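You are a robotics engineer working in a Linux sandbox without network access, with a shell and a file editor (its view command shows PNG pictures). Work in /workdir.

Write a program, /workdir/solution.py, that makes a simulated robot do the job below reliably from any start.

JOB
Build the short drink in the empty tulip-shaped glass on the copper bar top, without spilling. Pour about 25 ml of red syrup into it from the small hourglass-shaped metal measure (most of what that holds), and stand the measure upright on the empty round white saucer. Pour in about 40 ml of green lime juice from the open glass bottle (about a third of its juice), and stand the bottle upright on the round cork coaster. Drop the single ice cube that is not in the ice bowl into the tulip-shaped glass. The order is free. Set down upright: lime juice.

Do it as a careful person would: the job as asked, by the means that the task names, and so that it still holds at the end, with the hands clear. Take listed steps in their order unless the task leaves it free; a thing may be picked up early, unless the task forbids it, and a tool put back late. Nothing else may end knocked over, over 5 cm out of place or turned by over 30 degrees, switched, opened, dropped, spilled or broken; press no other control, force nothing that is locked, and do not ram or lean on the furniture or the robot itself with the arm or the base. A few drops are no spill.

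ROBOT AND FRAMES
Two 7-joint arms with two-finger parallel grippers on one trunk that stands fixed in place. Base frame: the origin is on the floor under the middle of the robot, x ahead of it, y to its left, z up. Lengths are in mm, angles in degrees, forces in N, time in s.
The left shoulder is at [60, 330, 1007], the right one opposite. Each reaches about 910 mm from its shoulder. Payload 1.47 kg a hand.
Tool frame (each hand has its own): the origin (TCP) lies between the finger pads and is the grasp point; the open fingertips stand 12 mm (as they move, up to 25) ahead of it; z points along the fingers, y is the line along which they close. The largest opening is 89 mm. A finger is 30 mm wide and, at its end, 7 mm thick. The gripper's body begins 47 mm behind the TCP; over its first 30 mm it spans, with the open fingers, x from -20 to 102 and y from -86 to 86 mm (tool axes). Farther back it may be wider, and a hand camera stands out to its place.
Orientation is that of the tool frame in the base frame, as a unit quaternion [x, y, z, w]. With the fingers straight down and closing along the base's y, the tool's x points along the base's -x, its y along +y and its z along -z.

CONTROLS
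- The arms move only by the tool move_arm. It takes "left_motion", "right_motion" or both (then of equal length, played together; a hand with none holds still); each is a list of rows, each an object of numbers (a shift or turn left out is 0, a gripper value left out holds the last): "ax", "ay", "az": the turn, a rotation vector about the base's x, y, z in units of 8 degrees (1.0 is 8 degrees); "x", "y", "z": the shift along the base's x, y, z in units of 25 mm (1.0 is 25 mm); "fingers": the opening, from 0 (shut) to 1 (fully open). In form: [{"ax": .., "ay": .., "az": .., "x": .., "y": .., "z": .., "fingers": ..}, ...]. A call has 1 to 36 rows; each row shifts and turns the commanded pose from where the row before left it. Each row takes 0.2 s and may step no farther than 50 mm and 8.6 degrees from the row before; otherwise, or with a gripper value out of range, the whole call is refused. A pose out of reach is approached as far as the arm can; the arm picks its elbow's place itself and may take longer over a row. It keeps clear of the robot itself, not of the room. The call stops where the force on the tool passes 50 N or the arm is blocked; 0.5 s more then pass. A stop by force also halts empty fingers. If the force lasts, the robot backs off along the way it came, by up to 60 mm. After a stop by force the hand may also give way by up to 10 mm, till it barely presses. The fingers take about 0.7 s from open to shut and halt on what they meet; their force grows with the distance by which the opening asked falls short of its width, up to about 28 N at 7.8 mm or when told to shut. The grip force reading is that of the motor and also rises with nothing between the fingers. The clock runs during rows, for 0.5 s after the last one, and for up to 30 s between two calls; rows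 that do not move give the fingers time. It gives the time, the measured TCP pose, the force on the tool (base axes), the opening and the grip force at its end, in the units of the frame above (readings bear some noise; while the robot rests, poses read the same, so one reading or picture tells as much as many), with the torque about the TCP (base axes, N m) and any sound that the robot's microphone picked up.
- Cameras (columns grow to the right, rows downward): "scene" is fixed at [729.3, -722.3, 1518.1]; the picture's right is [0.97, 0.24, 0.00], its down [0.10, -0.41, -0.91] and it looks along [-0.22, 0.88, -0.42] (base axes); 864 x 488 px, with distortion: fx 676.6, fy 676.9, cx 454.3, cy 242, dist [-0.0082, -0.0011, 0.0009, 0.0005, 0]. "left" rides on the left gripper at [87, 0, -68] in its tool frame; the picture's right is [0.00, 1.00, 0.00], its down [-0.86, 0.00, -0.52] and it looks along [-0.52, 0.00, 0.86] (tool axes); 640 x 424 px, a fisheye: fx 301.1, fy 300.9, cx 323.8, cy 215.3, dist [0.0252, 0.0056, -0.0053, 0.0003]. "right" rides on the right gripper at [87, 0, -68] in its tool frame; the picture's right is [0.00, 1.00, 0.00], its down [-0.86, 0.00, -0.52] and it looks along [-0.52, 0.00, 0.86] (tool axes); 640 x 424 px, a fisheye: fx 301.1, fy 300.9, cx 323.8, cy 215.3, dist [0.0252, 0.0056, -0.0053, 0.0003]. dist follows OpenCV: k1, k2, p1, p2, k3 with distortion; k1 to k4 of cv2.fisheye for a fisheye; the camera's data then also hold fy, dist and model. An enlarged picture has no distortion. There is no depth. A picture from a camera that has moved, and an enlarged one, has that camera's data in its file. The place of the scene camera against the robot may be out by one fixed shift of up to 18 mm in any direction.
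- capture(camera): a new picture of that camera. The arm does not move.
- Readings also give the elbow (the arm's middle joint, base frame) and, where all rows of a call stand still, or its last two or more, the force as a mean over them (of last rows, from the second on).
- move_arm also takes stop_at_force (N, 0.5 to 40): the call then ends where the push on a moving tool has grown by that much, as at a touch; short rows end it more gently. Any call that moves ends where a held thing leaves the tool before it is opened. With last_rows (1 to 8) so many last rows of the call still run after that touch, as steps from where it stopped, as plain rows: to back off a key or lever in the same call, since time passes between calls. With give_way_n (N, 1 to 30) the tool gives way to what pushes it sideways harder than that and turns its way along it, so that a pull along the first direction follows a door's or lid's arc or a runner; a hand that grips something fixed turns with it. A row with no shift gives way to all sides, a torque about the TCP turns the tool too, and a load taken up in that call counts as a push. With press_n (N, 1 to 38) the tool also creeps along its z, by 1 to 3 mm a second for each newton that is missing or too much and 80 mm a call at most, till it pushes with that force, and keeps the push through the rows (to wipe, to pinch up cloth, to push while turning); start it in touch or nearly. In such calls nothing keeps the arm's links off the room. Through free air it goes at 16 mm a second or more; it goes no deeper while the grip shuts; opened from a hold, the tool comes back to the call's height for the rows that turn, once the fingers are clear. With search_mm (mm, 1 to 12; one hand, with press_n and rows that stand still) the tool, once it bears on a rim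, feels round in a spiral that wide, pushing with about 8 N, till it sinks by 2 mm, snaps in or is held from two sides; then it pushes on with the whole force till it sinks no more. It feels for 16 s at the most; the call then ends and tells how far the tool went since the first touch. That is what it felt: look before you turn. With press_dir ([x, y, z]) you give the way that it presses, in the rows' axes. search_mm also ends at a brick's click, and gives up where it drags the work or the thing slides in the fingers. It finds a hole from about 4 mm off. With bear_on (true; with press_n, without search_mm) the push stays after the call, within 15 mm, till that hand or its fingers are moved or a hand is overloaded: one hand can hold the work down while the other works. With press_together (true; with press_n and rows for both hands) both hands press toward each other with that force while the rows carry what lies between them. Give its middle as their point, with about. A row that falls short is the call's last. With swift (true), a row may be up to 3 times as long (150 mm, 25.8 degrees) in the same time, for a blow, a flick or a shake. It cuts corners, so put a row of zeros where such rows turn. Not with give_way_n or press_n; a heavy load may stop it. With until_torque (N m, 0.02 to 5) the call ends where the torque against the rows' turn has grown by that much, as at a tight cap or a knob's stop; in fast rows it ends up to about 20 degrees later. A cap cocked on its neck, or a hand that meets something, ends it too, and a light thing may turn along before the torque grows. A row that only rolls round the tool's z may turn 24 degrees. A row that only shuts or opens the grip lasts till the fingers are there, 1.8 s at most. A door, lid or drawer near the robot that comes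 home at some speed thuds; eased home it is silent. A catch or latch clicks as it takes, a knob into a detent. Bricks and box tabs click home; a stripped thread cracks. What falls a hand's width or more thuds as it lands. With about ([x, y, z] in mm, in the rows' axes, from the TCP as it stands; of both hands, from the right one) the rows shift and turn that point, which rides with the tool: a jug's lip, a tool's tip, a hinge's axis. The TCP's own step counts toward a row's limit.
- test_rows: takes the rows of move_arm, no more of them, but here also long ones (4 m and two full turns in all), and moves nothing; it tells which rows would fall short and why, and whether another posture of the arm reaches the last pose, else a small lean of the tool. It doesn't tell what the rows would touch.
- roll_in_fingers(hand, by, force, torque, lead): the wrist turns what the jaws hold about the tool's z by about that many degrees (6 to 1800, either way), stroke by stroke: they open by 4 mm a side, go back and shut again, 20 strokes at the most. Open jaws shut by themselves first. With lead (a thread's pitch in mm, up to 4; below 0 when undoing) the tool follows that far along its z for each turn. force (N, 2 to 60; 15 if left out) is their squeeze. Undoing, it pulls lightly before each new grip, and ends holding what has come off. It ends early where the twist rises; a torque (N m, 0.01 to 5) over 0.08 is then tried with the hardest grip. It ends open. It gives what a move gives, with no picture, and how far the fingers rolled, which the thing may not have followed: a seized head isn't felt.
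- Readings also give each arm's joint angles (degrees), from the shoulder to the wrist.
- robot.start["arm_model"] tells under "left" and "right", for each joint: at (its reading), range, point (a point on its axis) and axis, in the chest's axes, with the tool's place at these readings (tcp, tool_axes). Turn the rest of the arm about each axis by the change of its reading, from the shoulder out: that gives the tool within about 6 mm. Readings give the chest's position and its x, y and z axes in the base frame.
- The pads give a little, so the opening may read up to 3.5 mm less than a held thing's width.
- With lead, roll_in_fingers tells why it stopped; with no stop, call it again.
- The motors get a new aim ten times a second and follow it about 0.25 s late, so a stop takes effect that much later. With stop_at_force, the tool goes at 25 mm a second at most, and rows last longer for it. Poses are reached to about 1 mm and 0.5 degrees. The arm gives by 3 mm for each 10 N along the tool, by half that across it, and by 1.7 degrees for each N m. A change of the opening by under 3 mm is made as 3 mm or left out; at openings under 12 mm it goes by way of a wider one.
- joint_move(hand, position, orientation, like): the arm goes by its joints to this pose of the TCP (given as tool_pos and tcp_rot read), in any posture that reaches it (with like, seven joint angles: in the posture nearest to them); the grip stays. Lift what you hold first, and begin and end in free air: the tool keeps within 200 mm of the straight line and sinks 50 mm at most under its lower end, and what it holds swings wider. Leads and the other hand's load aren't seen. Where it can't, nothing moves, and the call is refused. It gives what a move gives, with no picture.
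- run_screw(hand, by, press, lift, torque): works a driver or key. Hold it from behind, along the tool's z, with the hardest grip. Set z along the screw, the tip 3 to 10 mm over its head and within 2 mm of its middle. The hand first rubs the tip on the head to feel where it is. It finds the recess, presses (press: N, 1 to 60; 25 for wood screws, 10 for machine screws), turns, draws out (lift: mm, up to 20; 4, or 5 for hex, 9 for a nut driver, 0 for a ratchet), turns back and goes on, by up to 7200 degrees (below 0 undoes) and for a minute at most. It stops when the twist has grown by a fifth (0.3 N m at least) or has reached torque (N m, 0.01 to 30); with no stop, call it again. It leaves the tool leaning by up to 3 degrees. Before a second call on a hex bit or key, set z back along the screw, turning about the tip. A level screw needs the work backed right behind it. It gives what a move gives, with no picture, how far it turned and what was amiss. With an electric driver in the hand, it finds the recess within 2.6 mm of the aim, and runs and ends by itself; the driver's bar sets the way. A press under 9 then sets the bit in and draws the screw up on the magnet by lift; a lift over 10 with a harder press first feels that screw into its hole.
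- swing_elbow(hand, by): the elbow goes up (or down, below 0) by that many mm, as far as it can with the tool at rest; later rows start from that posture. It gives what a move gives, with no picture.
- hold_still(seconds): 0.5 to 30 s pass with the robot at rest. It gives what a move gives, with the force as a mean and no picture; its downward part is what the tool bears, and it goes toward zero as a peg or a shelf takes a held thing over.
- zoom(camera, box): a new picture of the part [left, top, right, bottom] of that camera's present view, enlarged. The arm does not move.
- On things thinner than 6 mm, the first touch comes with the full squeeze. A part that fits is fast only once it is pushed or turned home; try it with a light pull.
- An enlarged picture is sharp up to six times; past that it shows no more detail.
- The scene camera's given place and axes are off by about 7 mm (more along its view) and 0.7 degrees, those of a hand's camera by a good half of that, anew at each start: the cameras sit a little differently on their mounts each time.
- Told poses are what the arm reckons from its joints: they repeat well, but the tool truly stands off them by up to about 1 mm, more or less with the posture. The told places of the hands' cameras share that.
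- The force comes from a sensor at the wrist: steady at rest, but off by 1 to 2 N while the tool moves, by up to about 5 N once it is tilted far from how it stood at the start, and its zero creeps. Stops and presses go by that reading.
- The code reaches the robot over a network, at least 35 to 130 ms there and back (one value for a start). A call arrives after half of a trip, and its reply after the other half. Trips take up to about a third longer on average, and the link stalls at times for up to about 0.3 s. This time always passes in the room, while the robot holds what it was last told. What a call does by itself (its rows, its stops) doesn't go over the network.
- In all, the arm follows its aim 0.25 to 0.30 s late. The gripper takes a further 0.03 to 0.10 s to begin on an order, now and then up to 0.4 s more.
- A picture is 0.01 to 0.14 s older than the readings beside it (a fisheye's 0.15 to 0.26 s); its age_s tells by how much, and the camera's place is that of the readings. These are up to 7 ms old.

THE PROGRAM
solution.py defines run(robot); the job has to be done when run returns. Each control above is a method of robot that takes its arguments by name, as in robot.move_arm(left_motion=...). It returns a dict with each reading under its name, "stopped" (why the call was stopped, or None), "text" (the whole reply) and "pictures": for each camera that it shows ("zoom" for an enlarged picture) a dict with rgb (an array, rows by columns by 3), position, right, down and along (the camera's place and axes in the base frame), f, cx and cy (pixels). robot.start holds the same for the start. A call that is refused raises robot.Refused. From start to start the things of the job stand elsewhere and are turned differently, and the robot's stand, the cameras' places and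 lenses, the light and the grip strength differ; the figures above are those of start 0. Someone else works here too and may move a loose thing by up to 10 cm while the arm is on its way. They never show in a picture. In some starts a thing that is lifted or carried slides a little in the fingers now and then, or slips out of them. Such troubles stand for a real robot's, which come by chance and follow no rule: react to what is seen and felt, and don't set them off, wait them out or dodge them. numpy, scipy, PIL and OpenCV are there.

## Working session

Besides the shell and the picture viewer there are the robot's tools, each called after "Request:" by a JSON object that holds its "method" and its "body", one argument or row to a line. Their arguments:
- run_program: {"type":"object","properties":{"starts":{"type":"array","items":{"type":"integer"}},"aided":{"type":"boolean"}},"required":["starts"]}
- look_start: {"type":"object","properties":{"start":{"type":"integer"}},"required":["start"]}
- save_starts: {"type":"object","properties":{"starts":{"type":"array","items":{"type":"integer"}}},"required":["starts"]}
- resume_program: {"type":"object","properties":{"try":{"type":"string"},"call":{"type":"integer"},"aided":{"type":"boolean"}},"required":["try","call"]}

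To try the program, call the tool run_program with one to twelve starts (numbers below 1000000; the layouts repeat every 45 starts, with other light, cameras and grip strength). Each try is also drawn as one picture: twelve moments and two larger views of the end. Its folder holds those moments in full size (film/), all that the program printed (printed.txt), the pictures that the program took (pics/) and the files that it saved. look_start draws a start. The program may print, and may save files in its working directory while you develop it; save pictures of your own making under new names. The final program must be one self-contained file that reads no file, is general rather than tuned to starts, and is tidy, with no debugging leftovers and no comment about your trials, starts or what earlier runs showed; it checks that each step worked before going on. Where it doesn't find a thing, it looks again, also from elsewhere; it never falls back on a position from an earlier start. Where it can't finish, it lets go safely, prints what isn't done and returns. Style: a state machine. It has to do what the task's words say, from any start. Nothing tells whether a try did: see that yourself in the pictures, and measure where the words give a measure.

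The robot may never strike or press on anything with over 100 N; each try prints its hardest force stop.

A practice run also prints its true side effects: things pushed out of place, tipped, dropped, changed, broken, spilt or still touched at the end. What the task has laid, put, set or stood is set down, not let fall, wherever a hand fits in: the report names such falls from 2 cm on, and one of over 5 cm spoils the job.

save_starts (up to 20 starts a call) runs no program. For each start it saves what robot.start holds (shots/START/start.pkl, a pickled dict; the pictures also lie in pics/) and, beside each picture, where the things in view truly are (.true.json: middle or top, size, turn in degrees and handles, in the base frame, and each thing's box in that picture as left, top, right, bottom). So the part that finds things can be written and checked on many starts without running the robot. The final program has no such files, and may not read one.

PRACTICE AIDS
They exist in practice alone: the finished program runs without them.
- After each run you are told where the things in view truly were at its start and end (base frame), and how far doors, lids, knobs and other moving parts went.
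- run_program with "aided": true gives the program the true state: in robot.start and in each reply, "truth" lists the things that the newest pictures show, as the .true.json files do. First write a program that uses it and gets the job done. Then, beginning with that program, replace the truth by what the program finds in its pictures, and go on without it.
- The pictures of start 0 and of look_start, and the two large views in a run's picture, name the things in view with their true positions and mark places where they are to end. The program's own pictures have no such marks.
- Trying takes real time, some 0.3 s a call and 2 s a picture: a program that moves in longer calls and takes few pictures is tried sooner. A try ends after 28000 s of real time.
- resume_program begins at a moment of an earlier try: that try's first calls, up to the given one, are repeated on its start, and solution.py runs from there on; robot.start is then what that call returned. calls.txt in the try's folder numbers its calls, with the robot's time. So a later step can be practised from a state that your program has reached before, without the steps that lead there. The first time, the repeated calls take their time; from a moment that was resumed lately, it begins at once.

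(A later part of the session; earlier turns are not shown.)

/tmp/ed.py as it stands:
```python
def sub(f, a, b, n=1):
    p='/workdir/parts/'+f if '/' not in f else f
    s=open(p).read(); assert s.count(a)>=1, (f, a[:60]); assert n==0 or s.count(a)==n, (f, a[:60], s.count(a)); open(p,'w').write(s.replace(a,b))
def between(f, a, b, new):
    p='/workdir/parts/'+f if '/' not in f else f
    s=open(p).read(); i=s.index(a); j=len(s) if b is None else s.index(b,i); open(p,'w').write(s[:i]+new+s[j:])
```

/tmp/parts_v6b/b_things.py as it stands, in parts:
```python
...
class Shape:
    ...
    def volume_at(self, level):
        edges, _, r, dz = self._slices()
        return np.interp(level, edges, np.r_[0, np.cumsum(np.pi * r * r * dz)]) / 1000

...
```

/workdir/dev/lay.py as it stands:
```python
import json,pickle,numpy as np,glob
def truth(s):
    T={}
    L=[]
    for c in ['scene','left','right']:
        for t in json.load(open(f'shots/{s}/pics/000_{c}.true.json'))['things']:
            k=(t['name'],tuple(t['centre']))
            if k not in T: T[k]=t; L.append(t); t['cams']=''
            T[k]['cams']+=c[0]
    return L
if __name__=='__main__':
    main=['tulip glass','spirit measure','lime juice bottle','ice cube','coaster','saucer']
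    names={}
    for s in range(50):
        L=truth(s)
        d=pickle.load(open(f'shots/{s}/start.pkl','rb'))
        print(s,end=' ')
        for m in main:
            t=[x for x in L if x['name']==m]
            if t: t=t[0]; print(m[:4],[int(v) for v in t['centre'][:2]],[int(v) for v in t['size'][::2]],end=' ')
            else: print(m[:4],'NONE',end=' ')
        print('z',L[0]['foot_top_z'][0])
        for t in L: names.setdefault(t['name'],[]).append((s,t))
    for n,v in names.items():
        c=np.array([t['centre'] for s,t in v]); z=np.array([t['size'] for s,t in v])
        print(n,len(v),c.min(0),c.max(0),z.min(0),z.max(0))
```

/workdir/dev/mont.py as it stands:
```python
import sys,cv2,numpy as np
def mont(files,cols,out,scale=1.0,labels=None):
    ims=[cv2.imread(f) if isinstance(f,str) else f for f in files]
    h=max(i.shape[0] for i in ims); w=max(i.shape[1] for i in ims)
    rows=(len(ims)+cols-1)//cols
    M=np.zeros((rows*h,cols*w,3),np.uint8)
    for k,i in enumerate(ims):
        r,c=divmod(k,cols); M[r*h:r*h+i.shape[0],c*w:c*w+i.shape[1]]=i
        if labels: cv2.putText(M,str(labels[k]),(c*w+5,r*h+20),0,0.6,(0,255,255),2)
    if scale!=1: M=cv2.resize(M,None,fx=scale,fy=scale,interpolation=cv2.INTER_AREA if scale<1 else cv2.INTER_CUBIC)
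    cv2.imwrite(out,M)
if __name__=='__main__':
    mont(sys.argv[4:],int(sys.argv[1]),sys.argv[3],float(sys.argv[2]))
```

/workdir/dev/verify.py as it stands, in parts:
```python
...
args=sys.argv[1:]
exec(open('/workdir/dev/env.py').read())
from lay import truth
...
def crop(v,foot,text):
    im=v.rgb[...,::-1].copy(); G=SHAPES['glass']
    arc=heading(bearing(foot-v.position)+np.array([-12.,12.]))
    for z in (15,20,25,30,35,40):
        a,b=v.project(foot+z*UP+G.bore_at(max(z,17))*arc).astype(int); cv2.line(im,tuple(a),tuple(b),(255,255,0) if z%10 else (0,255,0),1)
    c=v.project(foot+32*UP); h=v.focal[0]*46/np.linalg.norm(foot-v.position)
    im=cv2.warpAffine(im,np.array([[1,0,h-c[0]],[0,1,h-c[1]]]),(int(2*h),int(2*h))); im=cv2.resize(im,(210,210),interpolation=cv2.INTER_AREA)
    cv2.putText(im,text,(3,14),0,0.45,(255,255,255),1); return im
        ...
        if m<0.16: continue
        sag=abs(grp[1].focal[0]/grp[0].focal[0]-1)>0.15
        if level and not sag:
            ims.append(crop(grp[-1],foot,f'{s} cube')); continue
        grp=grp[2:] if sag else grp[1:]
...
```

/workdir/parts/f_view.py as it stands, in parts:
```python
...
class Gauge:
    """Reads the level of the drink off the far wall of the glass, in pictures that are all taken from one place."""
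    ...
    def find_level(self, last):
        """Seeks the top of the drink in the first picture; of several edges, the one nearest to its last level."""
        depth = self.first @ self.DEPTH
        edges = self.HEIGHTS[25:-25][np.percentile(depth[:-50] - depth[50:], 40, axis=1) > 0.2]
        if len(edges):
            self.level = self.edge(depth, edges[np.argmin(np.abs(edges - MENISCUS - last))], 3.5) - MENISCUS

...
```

Request:
{"method": "run_program", "body": {
  "starts": [213,214,215,216,217,257]
}}

```text
start 213: the program ran to its end; ended at 450 s after 247 calls; force stops 0; side effects: none; picture: runs/091_start213/film.png
truly, at the start (base frame, mm): spirit measure middle [687.0, 257.0, 984.0], turned 101.0 degrees; tulip glass middle [385.0, -42.0, 995.0], turned -4.0 degrees; saucer middle [832.0, 344.0, 950.0], turned 74.0 degrees; lime juice bottle middle [603.0, 130.0, 1025.0], turned 91.0 degrees; coaster middle [643.0, 16.0, 943.0], turned 80.0 degrees; ice cube middle [484.0, 141.0, 952.0], turned -93.0 degrees; mint sprig middle [438.0, 390.0, 1106.0], turned 64.0 degrees; long mocktail middle [438.0, 390.0, 1018.0], turned 90.0 degrees; bottle cap middle [406.0, 516.0, 1106.0], turned 100.0 degrees; nozzle cap middle [525.0, -288.0, 1113.0], turned 90.0 degrees; nozzle cap middle [489.0, 486.0, 1113.0], turned 90.0 degrees; juice cup middle [472.0, -182.0, 975.0], turned 90.0 degrees; hibiscus syrup bottle middle [525.0, -288.0, 1021.0], turned 90.0 degrees; tea syrup bottle middle [489.0, 486.0, 1021.0], turned 90.0 degrees; glass bottle middle [406.0, 516.0, 1025.0], turned 100.0 degrees; tin lid middle [666.0, -156.0, 1085.0], turned 118.0 degrees
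truly, at the end (base frame, mm): spirit measure middle [833.0, 344.0, 990.0], turned 120.0 degrees; tulip glass middle [385.0, -42.0, 995.0], turned -4.0 degrees; saucer middle [832.0, 344.0, 950.0], turned 74.0 degrees; lime juice bottle middle [645.0, 16.0, 1030.0], turned 1.0 degrees; coaster middle [643.0, 16.0, 943.0], turned 80.0 degrees; bottle cap middle [406.0, 516.0, 1106.0], turned 100.0 degrees; nozzle cap middle [489.0, 486.0, 1113.0], turned 90.0 degrees; tea carafe middle [460.0, -660.0, 1065.0], turned 90.0 degrees; tin lid middle [627.0, 485.0, 1085.0], turned 59.0 degrees; steel straw middle [435.0, -780.0, 1043.0], turned 108.0 degrees; steel straw middle [440.0, -788.0, 1043.0], turned -38.0 degrees; steel straw middle [415.0, -810.0, 1044.0], turned -144.0 degrees; mint sprig middle [438.0, 390.0, 1106.0], turned 64.0 degrees; shaker top middle [450.0, -535.0, 1004.0], turned 90.0 degrees; highball glass middle [630.0, -635.0, 1018.0], turned 90.0 degrees; tea syrup bottle middle [489.0, 486.0, 1021.0], turned 90.0 degrees

start 214: the program ran to its end; ended at 472 s after 269 calls; force stops 0; side effects: none; picture: runs/091_start214/film.png
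truly, at the start (base frame, mm): spirit measure middle [548.0, 80.0, 984.0], turned 125.0 degrees; tulip glass middle [550.0, -255.0, 995.0], turned 100.0 degrees; saucer middle [864.0, 78.0, 950.0], turned -146.0 degrees; lime juice bottle middle [678.0, 56.0, 1025.0], turned -161.0 degrees; coaster middle [808.0, -156.0, 943.0], turned 105.0 degrees; ice cube middle [580.0, -91.0, 952.0], turned -163.0 degrees; mint sprig middle [538.0, 190.0, 1106.0], turned 64.0 degrees; bottle cap middle [506.0, 316.0, 1106.0], turned 100.0 degrees; long mocktail middle [538.0, 190.0, 1018.0], turned 90.0 degrees; nozzle cap middle [589.0, 286.0, 1113.0], turned 90.0 degrees; glass bottle middle [506.0, 316.0, 1025.0], turned 100.0 degrees; tea syrup bottle middle [589.0, 286.0, 1021.0], turned 90.0 degrees
truly, at the end (base frame, mm): spirit measure middle [865.0, 79.0, 990.0], turned 109.0 degrees; tulip glass middle [550.0, -255.0, 995.0], turned 100.0 degrees; saucer middle [864.0, 78.0, 950.0], turned -146.0 degrees; lime juice bottle middle [808.0, -156.0, 1030.0], turned 155.0 degrees; coaster middle [808.0, -156.0, 943.0], turned 105.0 degrees; ice cube middle [550.0, -254.0, 971.0], turned -157.0 degrees; nozzle cap middle [625.0, -488.0, 1113.0], turned 90.0 degrees; shaker top middle [550.0, -735.0, 1004.0], turned 90.0 degrees; shaker tin middle [615.0, -620.0, 1027.0], turned 90.0 degrees; tea carafe middle [560.0, -860.0, 1065.0], turned 90.0 degrees; hibiscus syrup bottle middle [625.0, -488.0, 1021.0], turned 90.0 degrees; bottle cap middle [506.0, 316.0, 1106.0], turned 100.0 degrees; cocktail strainer middle [518.0, -471.0, 947.0], turned 90.0 degrees

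start 215: the program ran to its end; ended at 432 s after 241 calls; force stops 0; side effects: none; picture: runs/091_start215/film.png
truly, at the start (base frame, mm): spirit measure middle [662.0, 215.0, 984.0], turned -162.0 degrees; tulip glass middle [727.0, -77.0, 995.0], turned 109.0 degrees; saucer middle [952.0, 175.0, 950.0], turned -24.0 degrees; lime juice bottle middle [539.0, 109.0, 1025.0], turned 174.0 degrees; coaster middle [692.0, 68.0, 943.0], turned 160.0 degrees; ice cube middle [571.0, -138.0, 952.0], turned -118.0 degrees; mint sprig middle [588.0, 340.0, 1106.0], turned 64.0 degrees; bottle cap middle [556.0, 466.0, 1106.0], turned 100.0 degrees; long mocktail middle [588.0, 340.0, 1018.0], turned 90.0 degrees; nozzle cap middle [675.0, -338.0, 1113.0], turned 90.0 degrees; juice cup middle [622.0, -232.0, 975.0], turned 90.0 degrees; nozzle cap middle [639.0, 436.0, 1113.0], turned 90.0 degrees; cocktail strainer middle [568.0, -321.0, 947.0], turned 90.0 degrees; glass bottle middle [556.0, 466.0, 1025.0], turned 100.0 degrees; hibiscus syrup bottle middle [675.0, -338.0, 1021.0], turned 90.0 degrees
truly, at the end (base frame, mm): spirit measure middle [949.0, 174.0, 990.0], turned 119.0 degrees; tulip glass middle [727.0, -77.0, 995.0], turned 109.0 degrees; saucer middle [952.0, 175.0, 950.0], turned -24.0 degrees; lime juice bottle middle [697.0, 67.0, 1030.0], turned 164.0 degrees; coaster middle [692.0, 68.0, 943.0], turned 160.0 degrees; ice cube middle [720.0, -81.0, 970.0], turned -144.0 degrees; bottle cap middle [556.0, 466.0, 1106.0], turned 100.0 degrees; tea carafe middle [610.0, -710.0, 1065.0], turned 90.0 degrees; nozzle cap middle [639.0, 436.0, 1113.0], turned 90.0 degrees; steel straw middle [585.0, -830.0, 1043.0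], turned 108.0 degrees; steel straw middle [590.0, -838.0, 1043.0], turned -38.0 degrees; shaker top middle [600.0, -585.0, 1004.0], turned 90.0 degrees; steel straw middle [564.0, -860.0, 1044.0], turned -144.0 degrees; glass bottle middle [556.0, 466.0, 1025.0], turned 100.0 degrees; straw pot middle [575.0, -845.0, 1002.0], turned 90.0 degrees; mint sprig middle [588.0, 340.0, 1106.0], turned 64.0 degrees

start 216: the program ran to its end; ended at 439 s after 239 calls; force stops 0; side effects: none; picture: runs/091_start216/film.png
truly, at the start (base frame, mm): spirit measure middle [581.0, 326.0, 984.0], turned 64.0 degrees; tulip glass middle [539.0, 1.0, 995.0], turned 3.0 degrees; saucer middle [808.0, 184.0, 950.0], turned -3.0 degrees; lime juice bottle middle [429.0, 68.0, 1025.0], turned -30.0 degrees; coaster middle [562.0, 189.0, 943.0], turned -90.0 degrees; ice cube middle [482.0, -65.0, 952.0], turned 155.0 degrees; nozzle cap middle [525.0, -288.0, 1113.0], turned 90.0 degrees; mint sprig middle [438.0, 390.0, 1106.0], turned 64.0 degrees; juice cup middle [472.0, -182.0, 975.0], turned 90.0 degrees; hibiscus syrup bottle middle [525.0, -288.0, 1021.0], turned 90.0 degrees; cocktail strainer middle [418.0, -271.0, 947.0], turned 90.0 degrees; tin lid middle [666.0, -156.0, 1085.0], turned 118.0 degrees; long mocktail middle [438.0, 390.0, 1018.0], turned 90.0 degrees; bottle cap middle [406.0, 516.0, 1106.0], turned 100.0 degrees; nozzle cap middle [489.0, 486.0, 1113.0], turned 90.0 degrees
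truly, at the end (base frame, mm): spirit measure middle [807.0, 185.0, 990.0], turned 49.0 degrees; tulip glass middle [539.0, 1.0, 995.0], turned 3.0 degrees; saucer middle [808.0, 184.0, 950.0], turned -3.0 degrees; lime juice bottle middle [561.0, 190.0, 1030.0], turned -59.0 degrees; coaster middle [562.0, 189.0, 943.0], turned -91.0 degrees; bottle cap middle [406.0, 516.0, 1106.0], turned 100.0 degrees; nozzle cap middle [489.0, 486.0, 1113.0], turned 90.0 degrees; tea carafe middle [460.0, -660.0, 1065.0], turned 90.0 degrees; tin lid middle [627.0, 485.0, 1085.0], turned 59.0 degrees; steel straw middle [435.0, -780.0, 1043.0], turned 108.0 degrees; steel straw middle [440.0, -788.0, 1043.0], turned -38.0 degrees; steel straw middle [414.0, -810.0, 1044.0], turned -144.0 degrees; mint sprig middle [438.0, 390.0, 1106.0], turned 64.0 degrees; shaker top middle [450.0, -535.0, 1004.0], turned 90.0 degrees; highball glass middle [630.0, -635.0, 1018.0], turned 90.0 degrees; tea syrup bottle middle [489.0, 486.0, 1021.0], turned 90.0 degrees

start 217: the program ran to its end; ended at 421 s after 235 calls; force stops 0; side effects: none; picture: runs/091_start217/film.png
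truly, at the start (base frame, mm): spirit measure middle [707.0, 145.0, 984.0], turned -150.0 degrees; tulip glass middle [474.0, -16.0, 995.0], turned 141.0 degrees; saucer middle [727.0, 335.0, 950.0], turned -162.0 degrees; lime juice bottle middle [459.0, 205.0, 1025.0], turned -147.0 degrees; coaster middle [600.0, 83.0, 943.0], turned 74.0 degrees; ice cube middle [422.0, 314.0, 952.0], turned -73.0 degrees; nozzle cap middle [525.0, -238.0, 1113.0], turned 90.0 degrees; tin lid middle [666.0, -106.0, 1085.0], turned 118.0 degrees; juice cup middle [472.0, -132.0, 975.0], turned 90.0 degrees; hibiscus syrup bottle middle [525.0, -238.0, 1021.0], turned 90.0 degrees; tea tin middle [666.0, -106.0, 1015.0], turned 118.0 degrees; mint sprig middle [438.0, 440.0, 1106.0], turned 64.0 degrees; cocktail strainer middle [418.0, -221.0, 947.0], turned 90.0 degrees; shaker tin middle [515.0, -370.0, 1027.0], turned 90.0 degrees; long mocktail middle [438.0, 440.0, 1018.0], turned 90.0 degrees; cardamom jar middle [665.0, -325.0, 1000.0], turned 90.0 degrees
truly, at the end (base frame, mm): spirit measure middle [725.0, 337.0, 990.0], turned -171.0 degrees; tulip glass middle [474.0, -16.0, 995.0], turned 141.0 degrees; saucer middle [727.0, 335.0, 950.0], turned -162.0 degrees; lime juice bottle middle [597.0, 85.0, 1030.0], turned 146.0 degrees; coaster middle [600.0, 84.0, 943.0], turned 74.0 degrees; nozzle cap middle [489.0, 536.0, 1113.0], turned 90.0 degrees; bottle cap middle [406.0, 566.0, 1106.0], turned 100.0 degrees; tin lid middle [627.0, 535.0, 1085.0], turned 59.0 degrees; tea carafe middle [460.0, -610.0, 1065.0], turned 90.0 degrees; mint sprig middle [438.0, 440.0, 1106.0], turned 64.0 degrees; steel straw middle [415.0, -760.0, 1044.0], turned -144.0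 degrees; tea syrup bottle middle [489.0, 536.0, 1021.0], turned 90.0 degrees; glass bottle middle [406.0, 566.0, 1025.0], turned 100.0 degrees; straw pot middle [425.0, -745.0, 1002.0], turned 90.0 degrees; highball glass middle [630.0, -585.0, 1018.0], turned 90.0 degrees; shaker top middle [450.0, -485.0, 1004.0], turned 90.0 degrees

start 257: the program ran to its end; ended at 490 s after 265 calls; force stops 0; side effects: none; picture: runs/091_start257/film.png
truly, at the start (base frame, mm): spirit measure middle [661.0, 313.0, 984.0], turned -64.0 degrees; tulip glass middle [774.0, -52.0, 995.0], turned -37.0 degrees; saucer middle [947.0, 213.0, 950.0], turned 145.0 degrees; lime juice bottle middle [614.0, 119.0, 1025.0], turned 139.0 degrees; coaster middle [736.0, 84.0, 943.0], turned -77.0 degrees; ice cube middle [536.0, 224.0, 952.0], turned -15.0 degrees; mint sprig middle [588.0, 340.0, 1106.0], turned 64.0 degrees
truly, at the end (base frame, mm): spirit measure middle [948.0, 213.0, 990.0], turned -132.0 degrees; tulip glass middle [774.0, -52.0, 995.0], turned -37.0 degrees; saucer middle [947.0, 213.0, 950.0], turned 145.0 degrees; lime juice bottle middle [738.0, 83.0, 1030.0], turned 142.0 degrees; coaster middle [736.0, 84.0, 943.0], turned -77.0 degrees; bottle cap middle [556.0, 466.0, 1106.0], turned 100.0 degrees; tea carafe middle [610.0, -710.0, 1065.0], turned 90.0 degrees; nozzle cap middle [639.0, 436.0, 1113.0], turned 90.0 degrees; steel straw middle [585.0, -830.0, 1043.0], turned 108.0 degrees; steel straw middle [590.0, -838.0, 1043.0], turned -38.0 degrees; shaker top middle [600.0, -585.0, 1004.0], turned 90.0 degrees; steel straw middle [564.0, -860.0, 1044.0], turned -144.0 degrees; glass bottle middle [556.0,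 466.0, 1025.0], turned 100.0 degrees; straw pot middle [575.0, -845.0, 1002.0], turned 90.0 degrees; mint sprig middle [588.0, 340.0, 1106.0], turned 64.0 degrees; lime middle [645.0, 591.0, 968.0], turned 93.0 degrees
```

```bash
cd /workdir; export OMP_NUM_THREADS=1 OPENBLAS_NUM_THREADS=1; for d in runs/091_*; do echo "$d: $(cat $d/printed.txt | tr '\n' '|' | cut -c1-400)"; done; python3 dev/verify.py 091
```

```text
runs/091_start213: 
runs/091_start214: 
runs/091_start215: 
runs/091_start216: 
runs/091_start217: 
runs/091_start257: 
213 syrup 0.0->21.0 mm: 28 | juice 20.6->34.2 mm: 0 9 22 34 42 | total 68
214 syrup 0.0->20.3 mm: 26 | total 26
215 syrup 0.0->20.3 mm: 26 | juice 20.0->31.8 mm: 0 6 18 36 | total 61
216 syrup 0.0->20.1 mm: 25 | juice 19.2->32.4 mm: 0 6 27 35 41 | total 63
217 syrup 0.0->19.5 mm: 23 | juice 21.3->34.8 mm: 0 7 22 35 41 | total 70
257 syrup 0.0->20.9 mm: 27 | juice 19.9->30.7 mm: 0 6 26 33 33 | total 58
```

View /workdir/view/a.png

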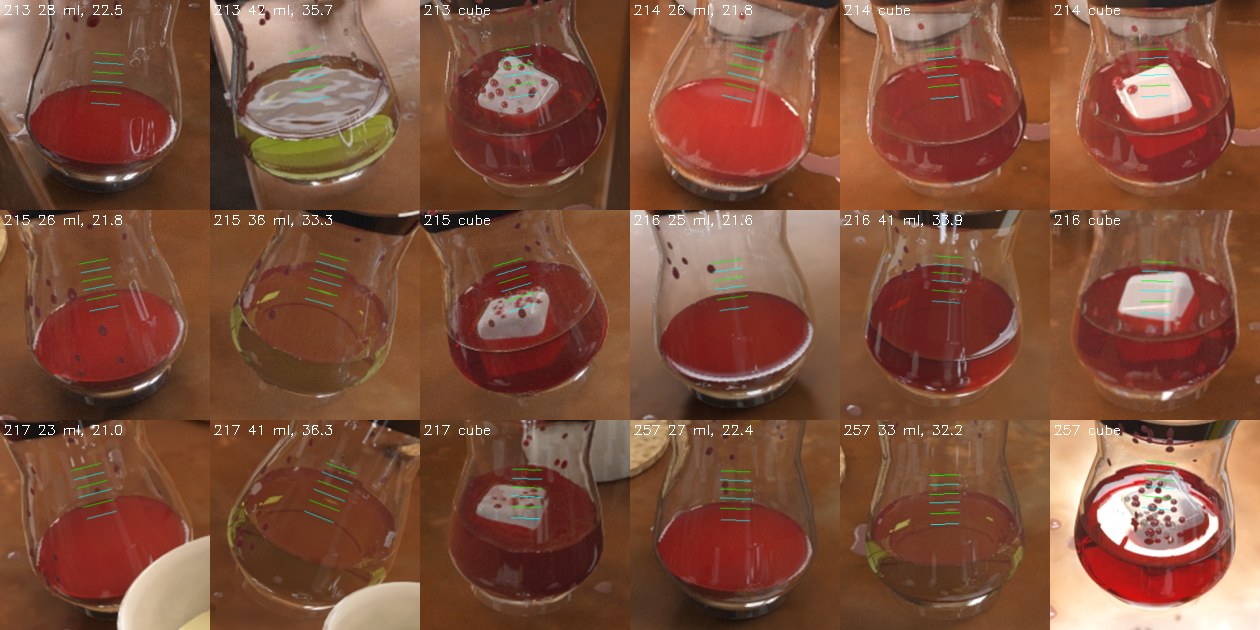

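```bash
cd /workdir; export OMP_NUM_THREADS=1 OPENBLAS_NUM_THREADS=1; python3 - <<'EOF'
exec(open('/tmp/ed.py').read())
f='/workdir/dev/verify.py'
sub(f,"sag=abs(grp[1].focal[0]/grp[0].focal[0]-1)>0.15","sag=np.degrees(np.arccos(min(grp[1].axes[2]@grp[0].axes[2],1)))>2.0")
sub(f,"            ims.append(crop(grp[-1],foot,f'{s} cube')); continue","""            gauge=Gauge(grp[1],foot); gauge.find_level(level); out.append('before cube %.1f mm = %.0f ml'%(gauge.level,G.volume_at(gauge.level)))
            ims.append(crop(grp[-1],foot,f'{s} cube')); continue""")
EOF
python3 dev/verify.py 091; ls runs/091_start214/pics/*zoom.png | wc -l
```

```text
213 syrup 0.0->21.1 mm: 15 28 | before cube 0.0 mm = 0 ml | before cube 34.7 mm = 70 ml | total 28
214 syrup 0.0->20.3 mm: 0 26 | before cube 19.6 mm = 23 ml | before cube 31.6 mm = 60 ml | total 26
215 syrup 0.0->20.3 mm: 0 26 | before cube 0.0 mm = 0 ml | before cube 31.0 mm = 59 ml | total 26
216 syrup 0.0->20.1 mm: 0 25 | before cube 0.0 mm = 0 ml | before cube 31.2 mm = 59 ml | total 25
217 syrup 0.0->19.5 mm: 0 23 | before cube 0.0 mm = 0 ml | before cube 32.6 mm = 63 ml | total 23
257 syrup 0.0->20.9 mm: 0 27 | before cube 0.0 mm = 0 ml | before cube 15.3 mm = 11 ml | total 27
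17
```

View /workdir/runs/091_start214/film.png

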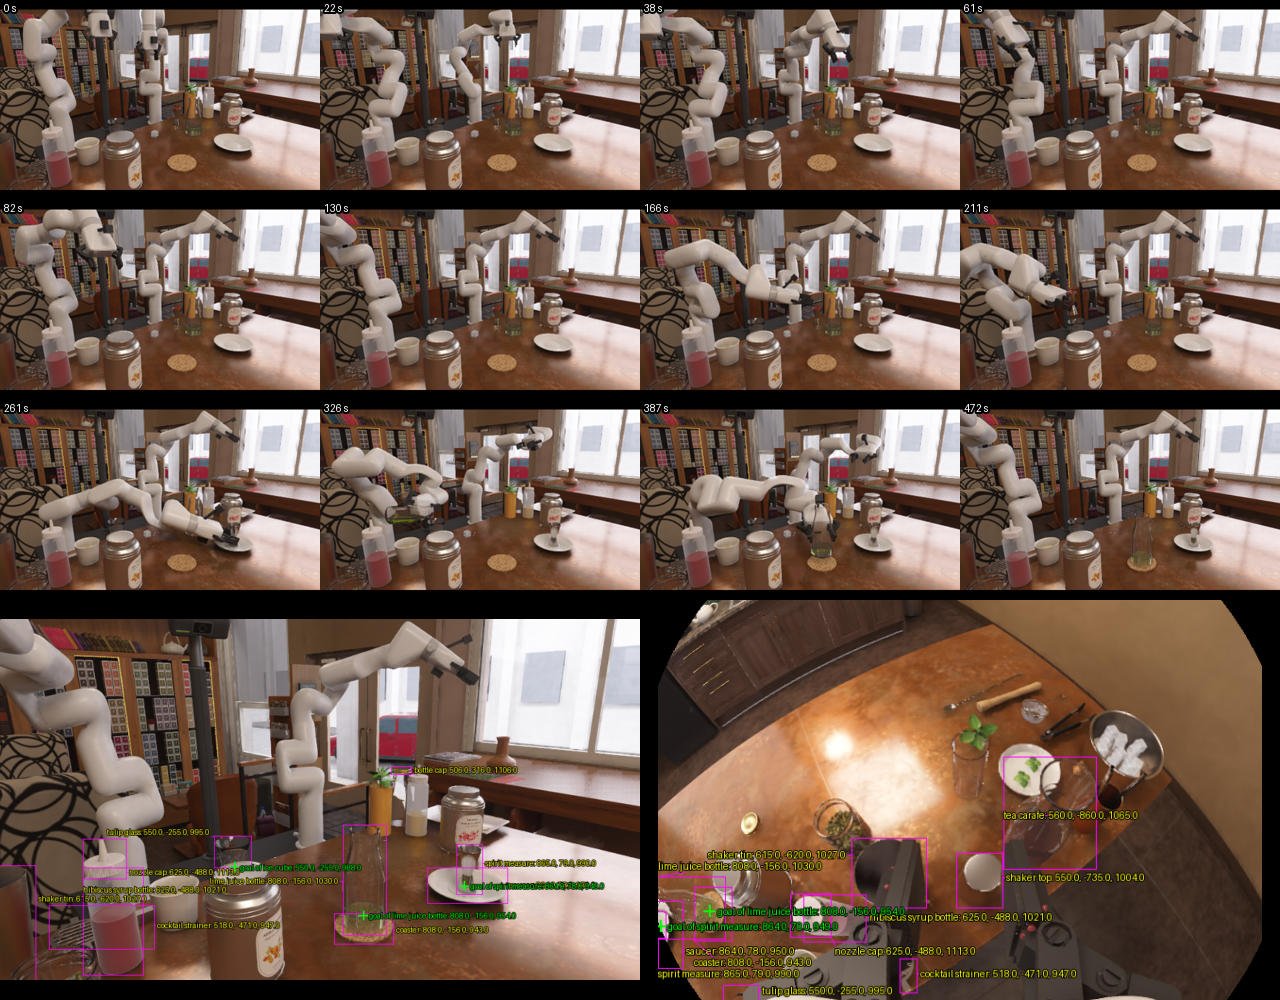

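```bash
cd /workdir; export OMP_NUM_THREADS=1 OPENBLAS_NUM_THREADS=1; python3 - <<'EOF'
exec(open('/tmp/ed.py').read())
f='/workdir/dev/verify.py'
sub(f,"sag=np.degrees(np.arccos(min(grp[1].axes[2]@grp[0].axes[2],1)))>2.0","sag=len(grp)>=4")
EOF
python3 dev/verify.py 091; cat > /tmp/strip.py <<'EOF'
import sys,json
args=sys.argv[1:]
exec(open('/workdir/dev/env.py').read())
d=glob.glob(f'/workdir/runs/{args[0]}_start{args[1]}')[0]
fs=sorted(glob.glob(d+'/pics/*zoom.png'))
ims=[]
for f in fs:
    im=cv2.resize(cv2.imread(f),(300,300),interpolation=cv2.INTER_AREA); cv2.putText(im,f.split('/')[-1][:3],(3,14),0,0.5,(255,255,255),1); ims.append(im)
ims+=[np.zeros((300,300,3),np.uint8)]*(-len(ims)%5)
cv2.imwrite('/workdir/view/b.png',np.vstack([np.hstack(ims[i:i+5]) for i in range(0,len(ims),5)]))
EOF
python3 /tmp/strip.py 091 257
```

```text
213 syrup 0.0->21.0 mm: 28 | juice 20.6->34.2 mm: 0 9 22 34 42 | before cube 34.7 mm = 70 ml | total 68
214 syrup 0.0->20.3 mm: 26 | juice 19.7->33.4 mm: 22 28 42 | before cube 31.6 mm = 60 ml | total 66
215 syrup 0.0->20.3 mm: 26 | juice 20.0->31.8 mm: 0 6 18 36 | before cube 31.0 mm = 59 ml | total 61
216 syrup 0.0->20.1 mm: 25 | juice 19.2->32.4 mm: 0 6 27 35 41 | before cube 31.2 mm = 59 ml | total 63
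217 syrup 0.0->19.5 mm: 23 | juice 21.3->34.8 mm: 0 7 22 35 41 | before cube 32.6 mm = 63 ml | total 70
257 syrup 0.0->20.9 mm: 27 | juice 19.9->30.7 mm: 0 6 26 33 33 | before cube 30.8 mm = 58 ml | total 58
```

View /workdir/view/b.png

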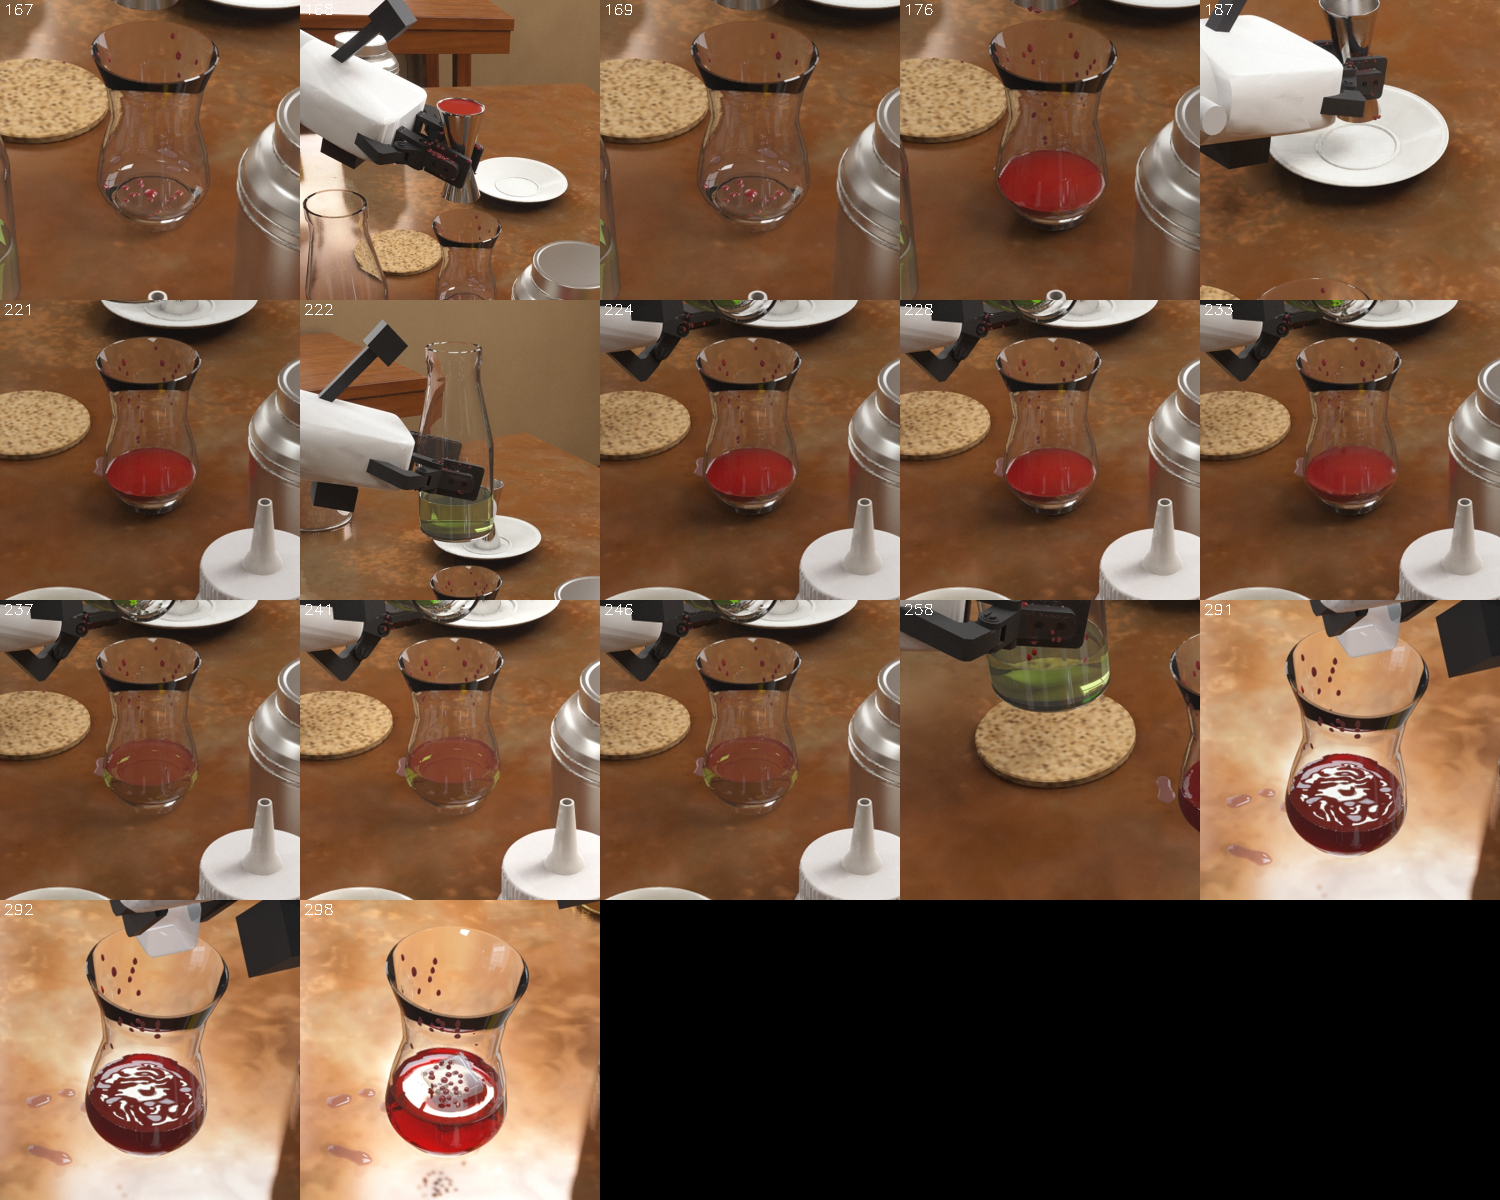

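Request:
{"method": "run_program", "body": {
  "starts": [218,219,220,221,222,223]
}}

```text
start 218: the program ran to its end; ended at 445 s after 239 calls; force stops 0; side effects: none; picture: runs/092_start218/film.png
truly, at the start (base frame, mm): spirit measure middle [500.0, 312.0, 984.0], turned 105.0 degrees; tulip glass middle [554.0, 26.0, 995.0], turned -125.0 degrees; saucer middle [857.0, 338.0, 950.0], turned -103.0 degrees; lime juice bottle middle [435.0, 83.0, 1025.0], turned 103.0 degrees; coaster middle [862.0, 80.0, 943.0], turned -158.0 degrees; ice cube middle [531.0, 227.0, 952.0], turned -24.0 degrees; mint sprig middle [438.0, 390.0, 1106.0], turned 64.0 degrees; long mocktail middle [438.0, 390.0, 1018.0], turned 90.0 degrees; bottle cap middle [406.0, 516.0, 1106.0], turned 100.0 degrees; nozzle cap middle [489.0, 486.0, 1113.0], turned 90.0 degrees; juice cup middle [472.0, -182.0, 975.0], turned 90.0 degrees; nozzle cap middle [525.0, -288.0, 1113.0], turned 90.0 degrees; glass bottle middle [406.0, 516.0, 1025.0], turned 100.0 degrees; tea syrup bottle middle [489.0, 486.0, 1021.0], turned 90.0 degrees; tin lid middle [666.0, -156.0, 1085.0], turned 118.0 degrees; hibiscus syrup bottle middle [525.0, -288.0, 1021.0], turned 90.0 degrees
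truly, at the end (base frame, mm): spirit measure middle [856.0, 339.0, 990.0], turned 99.0 degrees; tulip glass middle [554.0, 26.0, 995.0], turned -125.0 degrees; saucer middle [857.0, 338.0, 950.0], turned -103.0 degrees; lime juice bottle middle [862.0, 82.0, 1030.0], turned 33.0 degrees; coaster middle [862.0, 80.0, 943.0], turned -158.0 degrees; bottle cap middle [406.0, 516.0, 1106.0], turned 100.0 degrees; nozzle cap middle [489.0, 486.0, 1113.0], turned 90.0 degrees; tea carafe middle [460.0, -660.0, 1065.0], turned 90.0 degrees; tin lid middle [627.0, 485.0, 1085.0], turned 59.0 degrees; steel straw middle [435.0, -780.0, 1043.0], turned 108.0 degrees; steel straw middle [440.0, -788.0, 1043.0], turned -38.0 degrees; steel straw middle [415.0, -810.0, 1044.0], turned -144.0 degrees; mint sprig middle [438.0, 390.0, 1106.0], turned 64.0 degrees; shaker top middle [450.0, -535.0, 1004.0], turned 90.0 degrees; highball glass middle [630.0, -635.0, 1018.0], turned 90.0 degrees; tea syrup bottle middle [489.0, 486.0, 1021.0], turned 90.0 degrees
truly, parts that move: tea cupboard drawer slides from 0 (shut) to 475 (open) mm: 0 at the start, 0 to 0 on the way, 0 at the end

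start 219: the program ran to its end; ended at 426 s after 242 calls; force stops 0; side effects: none; picture: runs/092_start219/film.png
truly, at the start (base frame, mm): spirit measure middle [562.0, 125.0, 984.0], turned 19.0 degrees; tulip glass middle [465.0, -8.0, 995.0], turned -21.0 degrees; saucer middle [830.0, 259.0, 950.0], turned 77.0 degrees; lime juice bottle middle [483.0, 264.0, 1025.0], turned 108.0 degrees; coaster middle [810.0, 2.0, 943.0], turned -104.0 degrees; ice cube middle [424.0, 127.0, 952.0], turned -11.0 degrees; mint sprig middle [438.0, 390.0, 1106.0], turned 64.0 degrees; nozzle cap middle [525.0, -288.0, 1113.0], turned 90.0 degrees; juice cup middle [472.0, -182.0, 975.0], turned 90.0 degrees; bottle cap middle [406.0, 516.0, 1106.0], turned 100.0 degrees; long mocktail middle [438.0, 390.0, 1018.0], turned 90.0 degrees; nozzle cap middle [489.0, 486.0, 1113.0], turned 90.0 degrees; hibiscus syrup bottle middle [525.0, -288.0, 1021.0], turned 90.0 degrees; cocktail strainer middle [418.0, -271.0, 947.0], turned 90.0 degrees; tin lid middle [666.0, -156.0, 1085.0], turned 118.0 degrees; glass bottle middle [406.0, 516.0, 1025.0], turned 100.0 degrees
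truly, at the end (base frame, mm): spirit measure middle [830.0, 262.0, 990.0], turned 60.0 degrees; tulip glass middle [465.0, -8.0, 995.0], turned -21.0 degrees; saucer middle [830.0, 259.0, 950.0], turned 77.0 degrees; lime juice bottle middle [811.0, 2.0, 1030.0], turned 73.0 degrees; coaster middle [810.0, 2.0, 943.0], turned -104.0 degrees; bottle cap middle [406.0, 516.0, 1106.0], turned 100.0 degrees; nozzle cap middle [489.0, 486.0, 1113.0], turned 90.0 degrees; tea carafe middle [460.0, -660.0, 1065.0], turned 90.0 degrees; tin lid middle [627.0, 485.0, 1085.0], turned 59.0 degrees; steel straw middle [440.0, -788.0, 1043.0], turned -38.0 degrees; steel straw middle [415.0, -810.0, 1044.0], turned -144.0 degrees; mint sprig middle [438.0, 390.0, 1106.0], turned 64.0 degrees; shaker top middle [450.0, -535.0, 1004.0], turned 90.0 degrees; highball glass middle [630.0, -635.0, 1018.0], turned 90.0 degrees; tea syrup bottle middle [489.0, 486.0, 1021.0], turned 90.0 degrees; glass bottle middle [406.0, 516.0, 1025.0], turned 100.0 degrees

start 220: the program ran to its end; ended at 429 s after 240 calls; force stops 0; side effects: none; picture: runs/092_start220/film.png
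truly, at the start (base frame, mm): spirit measure middle [752.0, 43.0, 984.0], turned 30.0 degrees; tulip glass middle [555.0, 39.0, 995.0], turned -111.0 degrees; saucer middle [922.0, 270.0, 950.0], turned -116.0 degrees; lime juice bottle middle [409.0, -4.0, 1025.0], turned 107.0 degrees; coaster middle [684.0, 199.0, 943.0], turned -8.0 degrees; ice cube middle [528.0, -52.0, 952.0], turned 31.0 degrees; nozzle cap middle [525.0, -288.0, 1113.0], turned 90.0 degrees; mint sprig middle [438.0, 390.0, 1106.0], turned 64.0 degrees; juice cup middle [472.0, -182.0, 975.0], turned 90.0 degrees; hibiscus syrup bottle middle [525.0, -288.0, 1021.0], turned 90.0 degrees; cocktail strainer middle [418.0, -271.0, 947.0], turned 90.0 degrees; long mocktail middle [438.0, 390.0, 1018.0], turned 90.0 degrees; bottle cap middle [406.0, 516.0, 1106.0], turned 100.0 degrees; tin lid middle [666.0, -156.0, 1085.0], turned 118.0 degrees; nozzle cap middle [489.0, 486.0, 1113.0], turned 90.0 degrees; shaker tin middle [515.0, -420.0, 1027.0], turned 90.0 degrees
truly, at the end (base frame, mm): spirit measure middle [916.0, 270.0, 990.0], turned 101.0 degrees; tulip glass middle [555.0, 39.0, 995.0], turned -111.0 degrees; saucer middle [922.0, 270.0, 950.0], turned -116.0 degrees; lime juice bottle middle [686.0, 200.0, 1030.0], turned 122.0 degrees; coaster middle [684.0, 199.0, 943.0], turned -8.0 degrees; bottle cap middle [406.0, 516.0, 1106.0], turned 100.0 degrees; nozzle cap middle [489.0, 486.0, 1113.0], turned 90.0 degrees; tea carafe middle [460.0, -660.0, 1065.0], turned 90.0 degrees; tin lid middle [627.0, 485.0, 1085.0], turned 59.0 degrees; steel straw middle [435.0, -780.0, 1043.0], turned 108.0 degrees; steel straw middle [440.0, -788.0, 1043.0], turned -38.0 degrees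; steel straw middle [414.0, -810.0, 1044.0], turned -144.0 degrees; mint sprig middle [438.0, 390.0, 1106.0], turned 64.0 degrees; shaker top middle [450.0, -535.0, 1004.0], turned 90.0 degrees; highball glass middle [630.0, -635.0, 1018.0], turned 90.0 degrees; tea syrup bottle middle [489.0, 486.0, 1021.0], turned 90.0 degrees

start 221: the program ran to its end; ended at 443 s after 245 calls; force stops 0; side effects: none; picture: runs/092_start221/film.png
truly, at the start (base frame, mm): spirit measure middle [425.0, -29.0, 984.0], turned 48.0 degrees; tulip glass middle [541.0, 46.0, 995.0], turned 170.0 degrees; saucer middle [898.0, 150.0, 950.0], turned 81.0 degrees; lime juice bottle middle [599.0, 348.0, 1025.0], turned 135.0 degrees; coaster middle [824.0, -29.0, 943.0], turned -161.0 degrees; ice cube middle [473.0, 169.0, 952.0], turned -19.0 degrees; mint sprig middle [438.0, 390.0, 1106.0], turned 64.0 degrees; nozzle cap middle [525.0, -288.0, 1113.0], turned 90.0 degrees; juice cup middle [472.0, -182.0, 975.0], turned 90.0 degrees; hibiscus syrup bottle middle [525.0, -288.0, 1021.0], turned 90.0 degrees; cocktail strainer middle [418.0, -271.0, 947.0], turned 90.0 degrees; tin lid middle [666.0, -156.0, 1085.0], turned 118.0 degrees; long mocktail middle [438.0, 390.0, 1018.0], turned 90.0 degrees; bottle cap middle [406.0, 516.0, 1106.0], turned 100.0 degrees; nozzle cap middle [489.0, 486.0, 1113.0], turned 90.0 degrees; tea tin middle [666.0, -156.0, 1015.0], turned 118.0 degrees
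truly, at the end (base frame, mm): spirit measure middle [900.0, 148.0, 990.0], turned 78.0 degrees; tulip glass middle [541.0, 46.0, 995.0], turned 170.0 degrees; saucer middle [898.0, 150.0, 950.0], turned 81.0 degrees; lime juice bottle middle [828.0, -31.0, 1030.0], turned 45.0 degrees; coaster middle [824.0, -29.0, 943.0], turned -161.0 degrees; bottle cap middle [406.0, 516.0, 1106.0], turned 100.0 degrees; nozzle cap middle [489.0, 486.0, 1113.0], turned 90.0 degrees; tea carafe middle [460.0, -660.0, 1065.0], turned 90.0 degrees; tin lid middle [627.0, 485.0, 1085.0], turned 59.0 degrees; steel straw middle [435.0, -780.0, 1043.0], turned 108.0 degrees; steel straw middle [440.0, -788.0, 1043.0], turned -38.0 degrees; steel straw middle [415.0, -810.0, 1044.0], turned -144.0 degrees; mint sprig middle [438.0, 390.0, 1106.0], turned 64.0 degrees; shaker top middle [450.0, -535.0, 1004.0], turned 90.0 degrees; highball glass middle [630.0, -635.0, 1018.0], turned 90.0 degrees; tea syrup bottle middle [489.0, 486.0, 1021.0], turned 90.0 degrees

start 222: the program ran to its end; ended at 591 s after 355 calls; force stops 0; side effects: none; picture: runs/092_start222/film.png
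truly, at the start (base frame, mm): spirit measure middle [724.0, 227.0, 984.0], turned -94.0 degrees; tulip glass middle [388.0, -77.0, 995.0], turned -85.0 degrees; saucer middle [863.0, 325.0, 950.0], turned 85.0 degrees; lime juice bottle middle [583.0, 344.0, 1025.0], turned 0.0 degrees; coaster middle [588.0, 215.0, 943.0], turned -48.0 degrees; ice cube middle [476.0, 39.0, 952.0], turned -113.0 degrees; mint sprig middle [438.0, 390.0, 1106.0], turned 64.0 degrees; nozzle cap middle [525.0, -288.0, 1113.0], turned 90.0 degrees; juice cup middle [472.0, -182.0, 975.0], turned 90.0 degrees; hibiscus syrup bottle middle [525.0, -288.0, 1021.0], turned 90.0 degrees; tin lid middle [666.0, -156.0, 1085.0], turned 118.0 degrees; cocktail strainer middle [418.0, -271.0, 947.0], turned 90.0 degrees; bottle cap middle [406.0, 516.0, 1106.0], turned 100.0 degrees; long mocktail middle [438.0, 390.0, 1018.0], turned 90.0 degrees; nozzle cap middle [489.0, 486.0, 1113.0], turned 90.0 degrees; tea tin middle [666.0, -156.0, 1015.0], turned 118.0 degrees
truly, at the end (base frame, mm): spirit measure middle [864.0, 325.0, 990.0], turned -114.0 degrees; tulip glass middle [388.0, -77.0, 995.0], turned -85.0 degrees; saucer middle [863.0, 325.0, 950.0], turned 85.0 degrees; lime juice bottle middle [588.0, 214.0, 1030.0], turned -76.0 degrees; coaster middle [588.0, 215.0, 943.0], turned -48.0 degrees; bottle cap middle [406.0, 516.0, 1106.0], turned 100.0 degrees; nozzle cap middle [489.0, 486.0, 1113.0], turned 90.0 degrees; tea carafe middle [460.0, -660.0, 1065.0], turned 90.0 degrees; tin lid middle [627.0, 485.0, 1085.0], turned 59.0 degrees; steel straw middle [435.0, -780.0, 1043.0], turned 108.0 degrees; steel straw middle [440.0, -788.0, 1043.0], turned -38.0 degrees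; steel straw middle [415.0, -810.0, 1044.0], turned -144.0 degrees; mint sprig middle [438.0, 390.0, 1106.0], turned 64.0 degrees; shaker top middle [450.0, -535.0, 1004.0], turned 90.0 degrees; highball glass middle [630.0, -635.0, 1018.0], turned 90.0 degrees; tea syrup bottle middle [489.0, 486.0, 1021.0], turned 90.0 degrees
Setback in state TAKE: the bottle is not seen where it was.

start 223: the program ran to its end; ended at 505 s after 264 calls; force stops 0; side effects: none; picture: runs/092_start223/film.png
truly, at the start (base frame, mm): spirit measure middle [620.0, 327.0, 984.0], turned -132.0 degrees; tulip glass middle [501.0, -67.0, 995.0], turned -27.0 degrees; saucer middle [850.0, 202.0, 950.0], turned -47.0 degrees; lime juice bottle middle [549.0, 222.0, 1025.0], turned 169.0 degrees; coaster middle [677.0, 3.0, 943.0], turned -57.0 degrees; ice cube middle [494.0, 44.0, 952.0], turned 45.0 degrees; mint sprig middle [438.0, 390.0, 1106.0], turned 64.0 degrees; nozzle cap middle [525.0, -288.0, 1113.0], turned 90.0 degrees; long mocktail middle [438.0, 390.0, 1018.0], turned 90.0 degrees; juice cup middle [472.0, -182.0, 975.0], turned 90.0 degrees; nozzle cap middle [489.0, 486.0, 1113.0], turned 90.0 degrees; bottle cap middle [406.0, 516.0, 1106.0], turned 100.0 degrees; hibiscus syrup bottle middle [525.0, -288.0, 1021.0], turned 90.0 degrees; cocktail strainer middle [418.0, -271.0, 947.0], turned 90.0 degrees; tin lid middle [666.0, -156.0, 1085.0], turned 118.0 degrees; tea syrup bottle middle [489.0, 486.0, 1021.0], turned 90.0 degrees
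truly, at the end (base frame, mm): spirit measure middle [847.0, 204.0, 990.0], turned -112.0 degrees; tulip glass middle [501.0, -67.0, 995.0], turned -27.0 degrees; saucer middle [850.0, 202.0, 950.0], turned -47.0 degrees; lime juice bottle middle [677.0, 3.0, 1030.0], turned 152.0 degrees; coaster middle [677.0, 3.0, 943.0], turned -57.0 degrees; ice cube middle [498.0, -66.0, 970.0], turned 153.0 degrees; bottle cap middle [406.0, 516.0, 1106.0], turned 100.0 degrees; nozzle cap middle [489.0, 486.0, 1113.0], turned 90.0 degrees; tea carafe middle [460.0, -660.0, 1065.0], turned 90.0 degrees; tin lid middle [627.0, 485.0, 1085.0], turned 59.0 degrees; steel straw middle [435.0, -780.0, 1043.0], turned 108.0 degrees; steel straw middle [440.0, -788.0, 1043.0], turned -38.0 degrees; steel straw middle [415.0, -810.0, 1044.0], turned -144.0 degrees; mint sprig middle [438.0, 390.0, 1106.0], turned 64.0 degrees; shaker top middle [450.0, -535.0, 1004.0], turned 90.0 degrees; highball glass middle [630.0, -635.0, 1018.0], turned 90.0 degrees
```

```bash
cd /workdir; export OMP_NUM_THREADS=1 OPENBLAS_NUM_THREADS=1; for d in runs/092_*; do echo "$d: $(cat $d/printed.txt | tr '\n' '|' | cut -c1-400)"; done; python3 dev/verify.py 092
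```

```text
runs/092_start218: 
runs/092_start219: 
runs/092_start220: 
runs/092_start221: 
runs/092_start222: Setback in state TAKE: the bottle is not seen where it was.|
runs/092_start223: 
218 syrup 0.0->20.1 mm: 25 | juice 19.5->33.6 mm: 0 0 19 34 43 | before cube 31.7 mm = 61 ml | total 66
219 syrup 0.0->19.7 mm: 24 | juice 19.9->31.4 mm: 0 7 21 36 | before cube 31.2 mm = 59 ml | total 60
220 syrup 0.0->19.6 mm: 23 | juice 20.0->33.1 mm: 0 0 23 33 40 | before cube 31.6 mm = 60 ml | total 65
221 syrup 0.0->19.4 mm: 23 | juice 19.3->31.0 mm: 0 1 24 36 | before cube 30.2 mm = 56 ml | total 59
222 syrup 0.0->19.3 mm: 23 | juice 19.1->31.6 mm: 0 11 23 33 39 | before cube 32.8 mm = 64 ml | total 60
223 syrup 0.0->18.2 mm: 19 | juice 18.9->30.6 mm: 0 4 23 36 | before cube 29.4 mm = 54 ml | total 58
```

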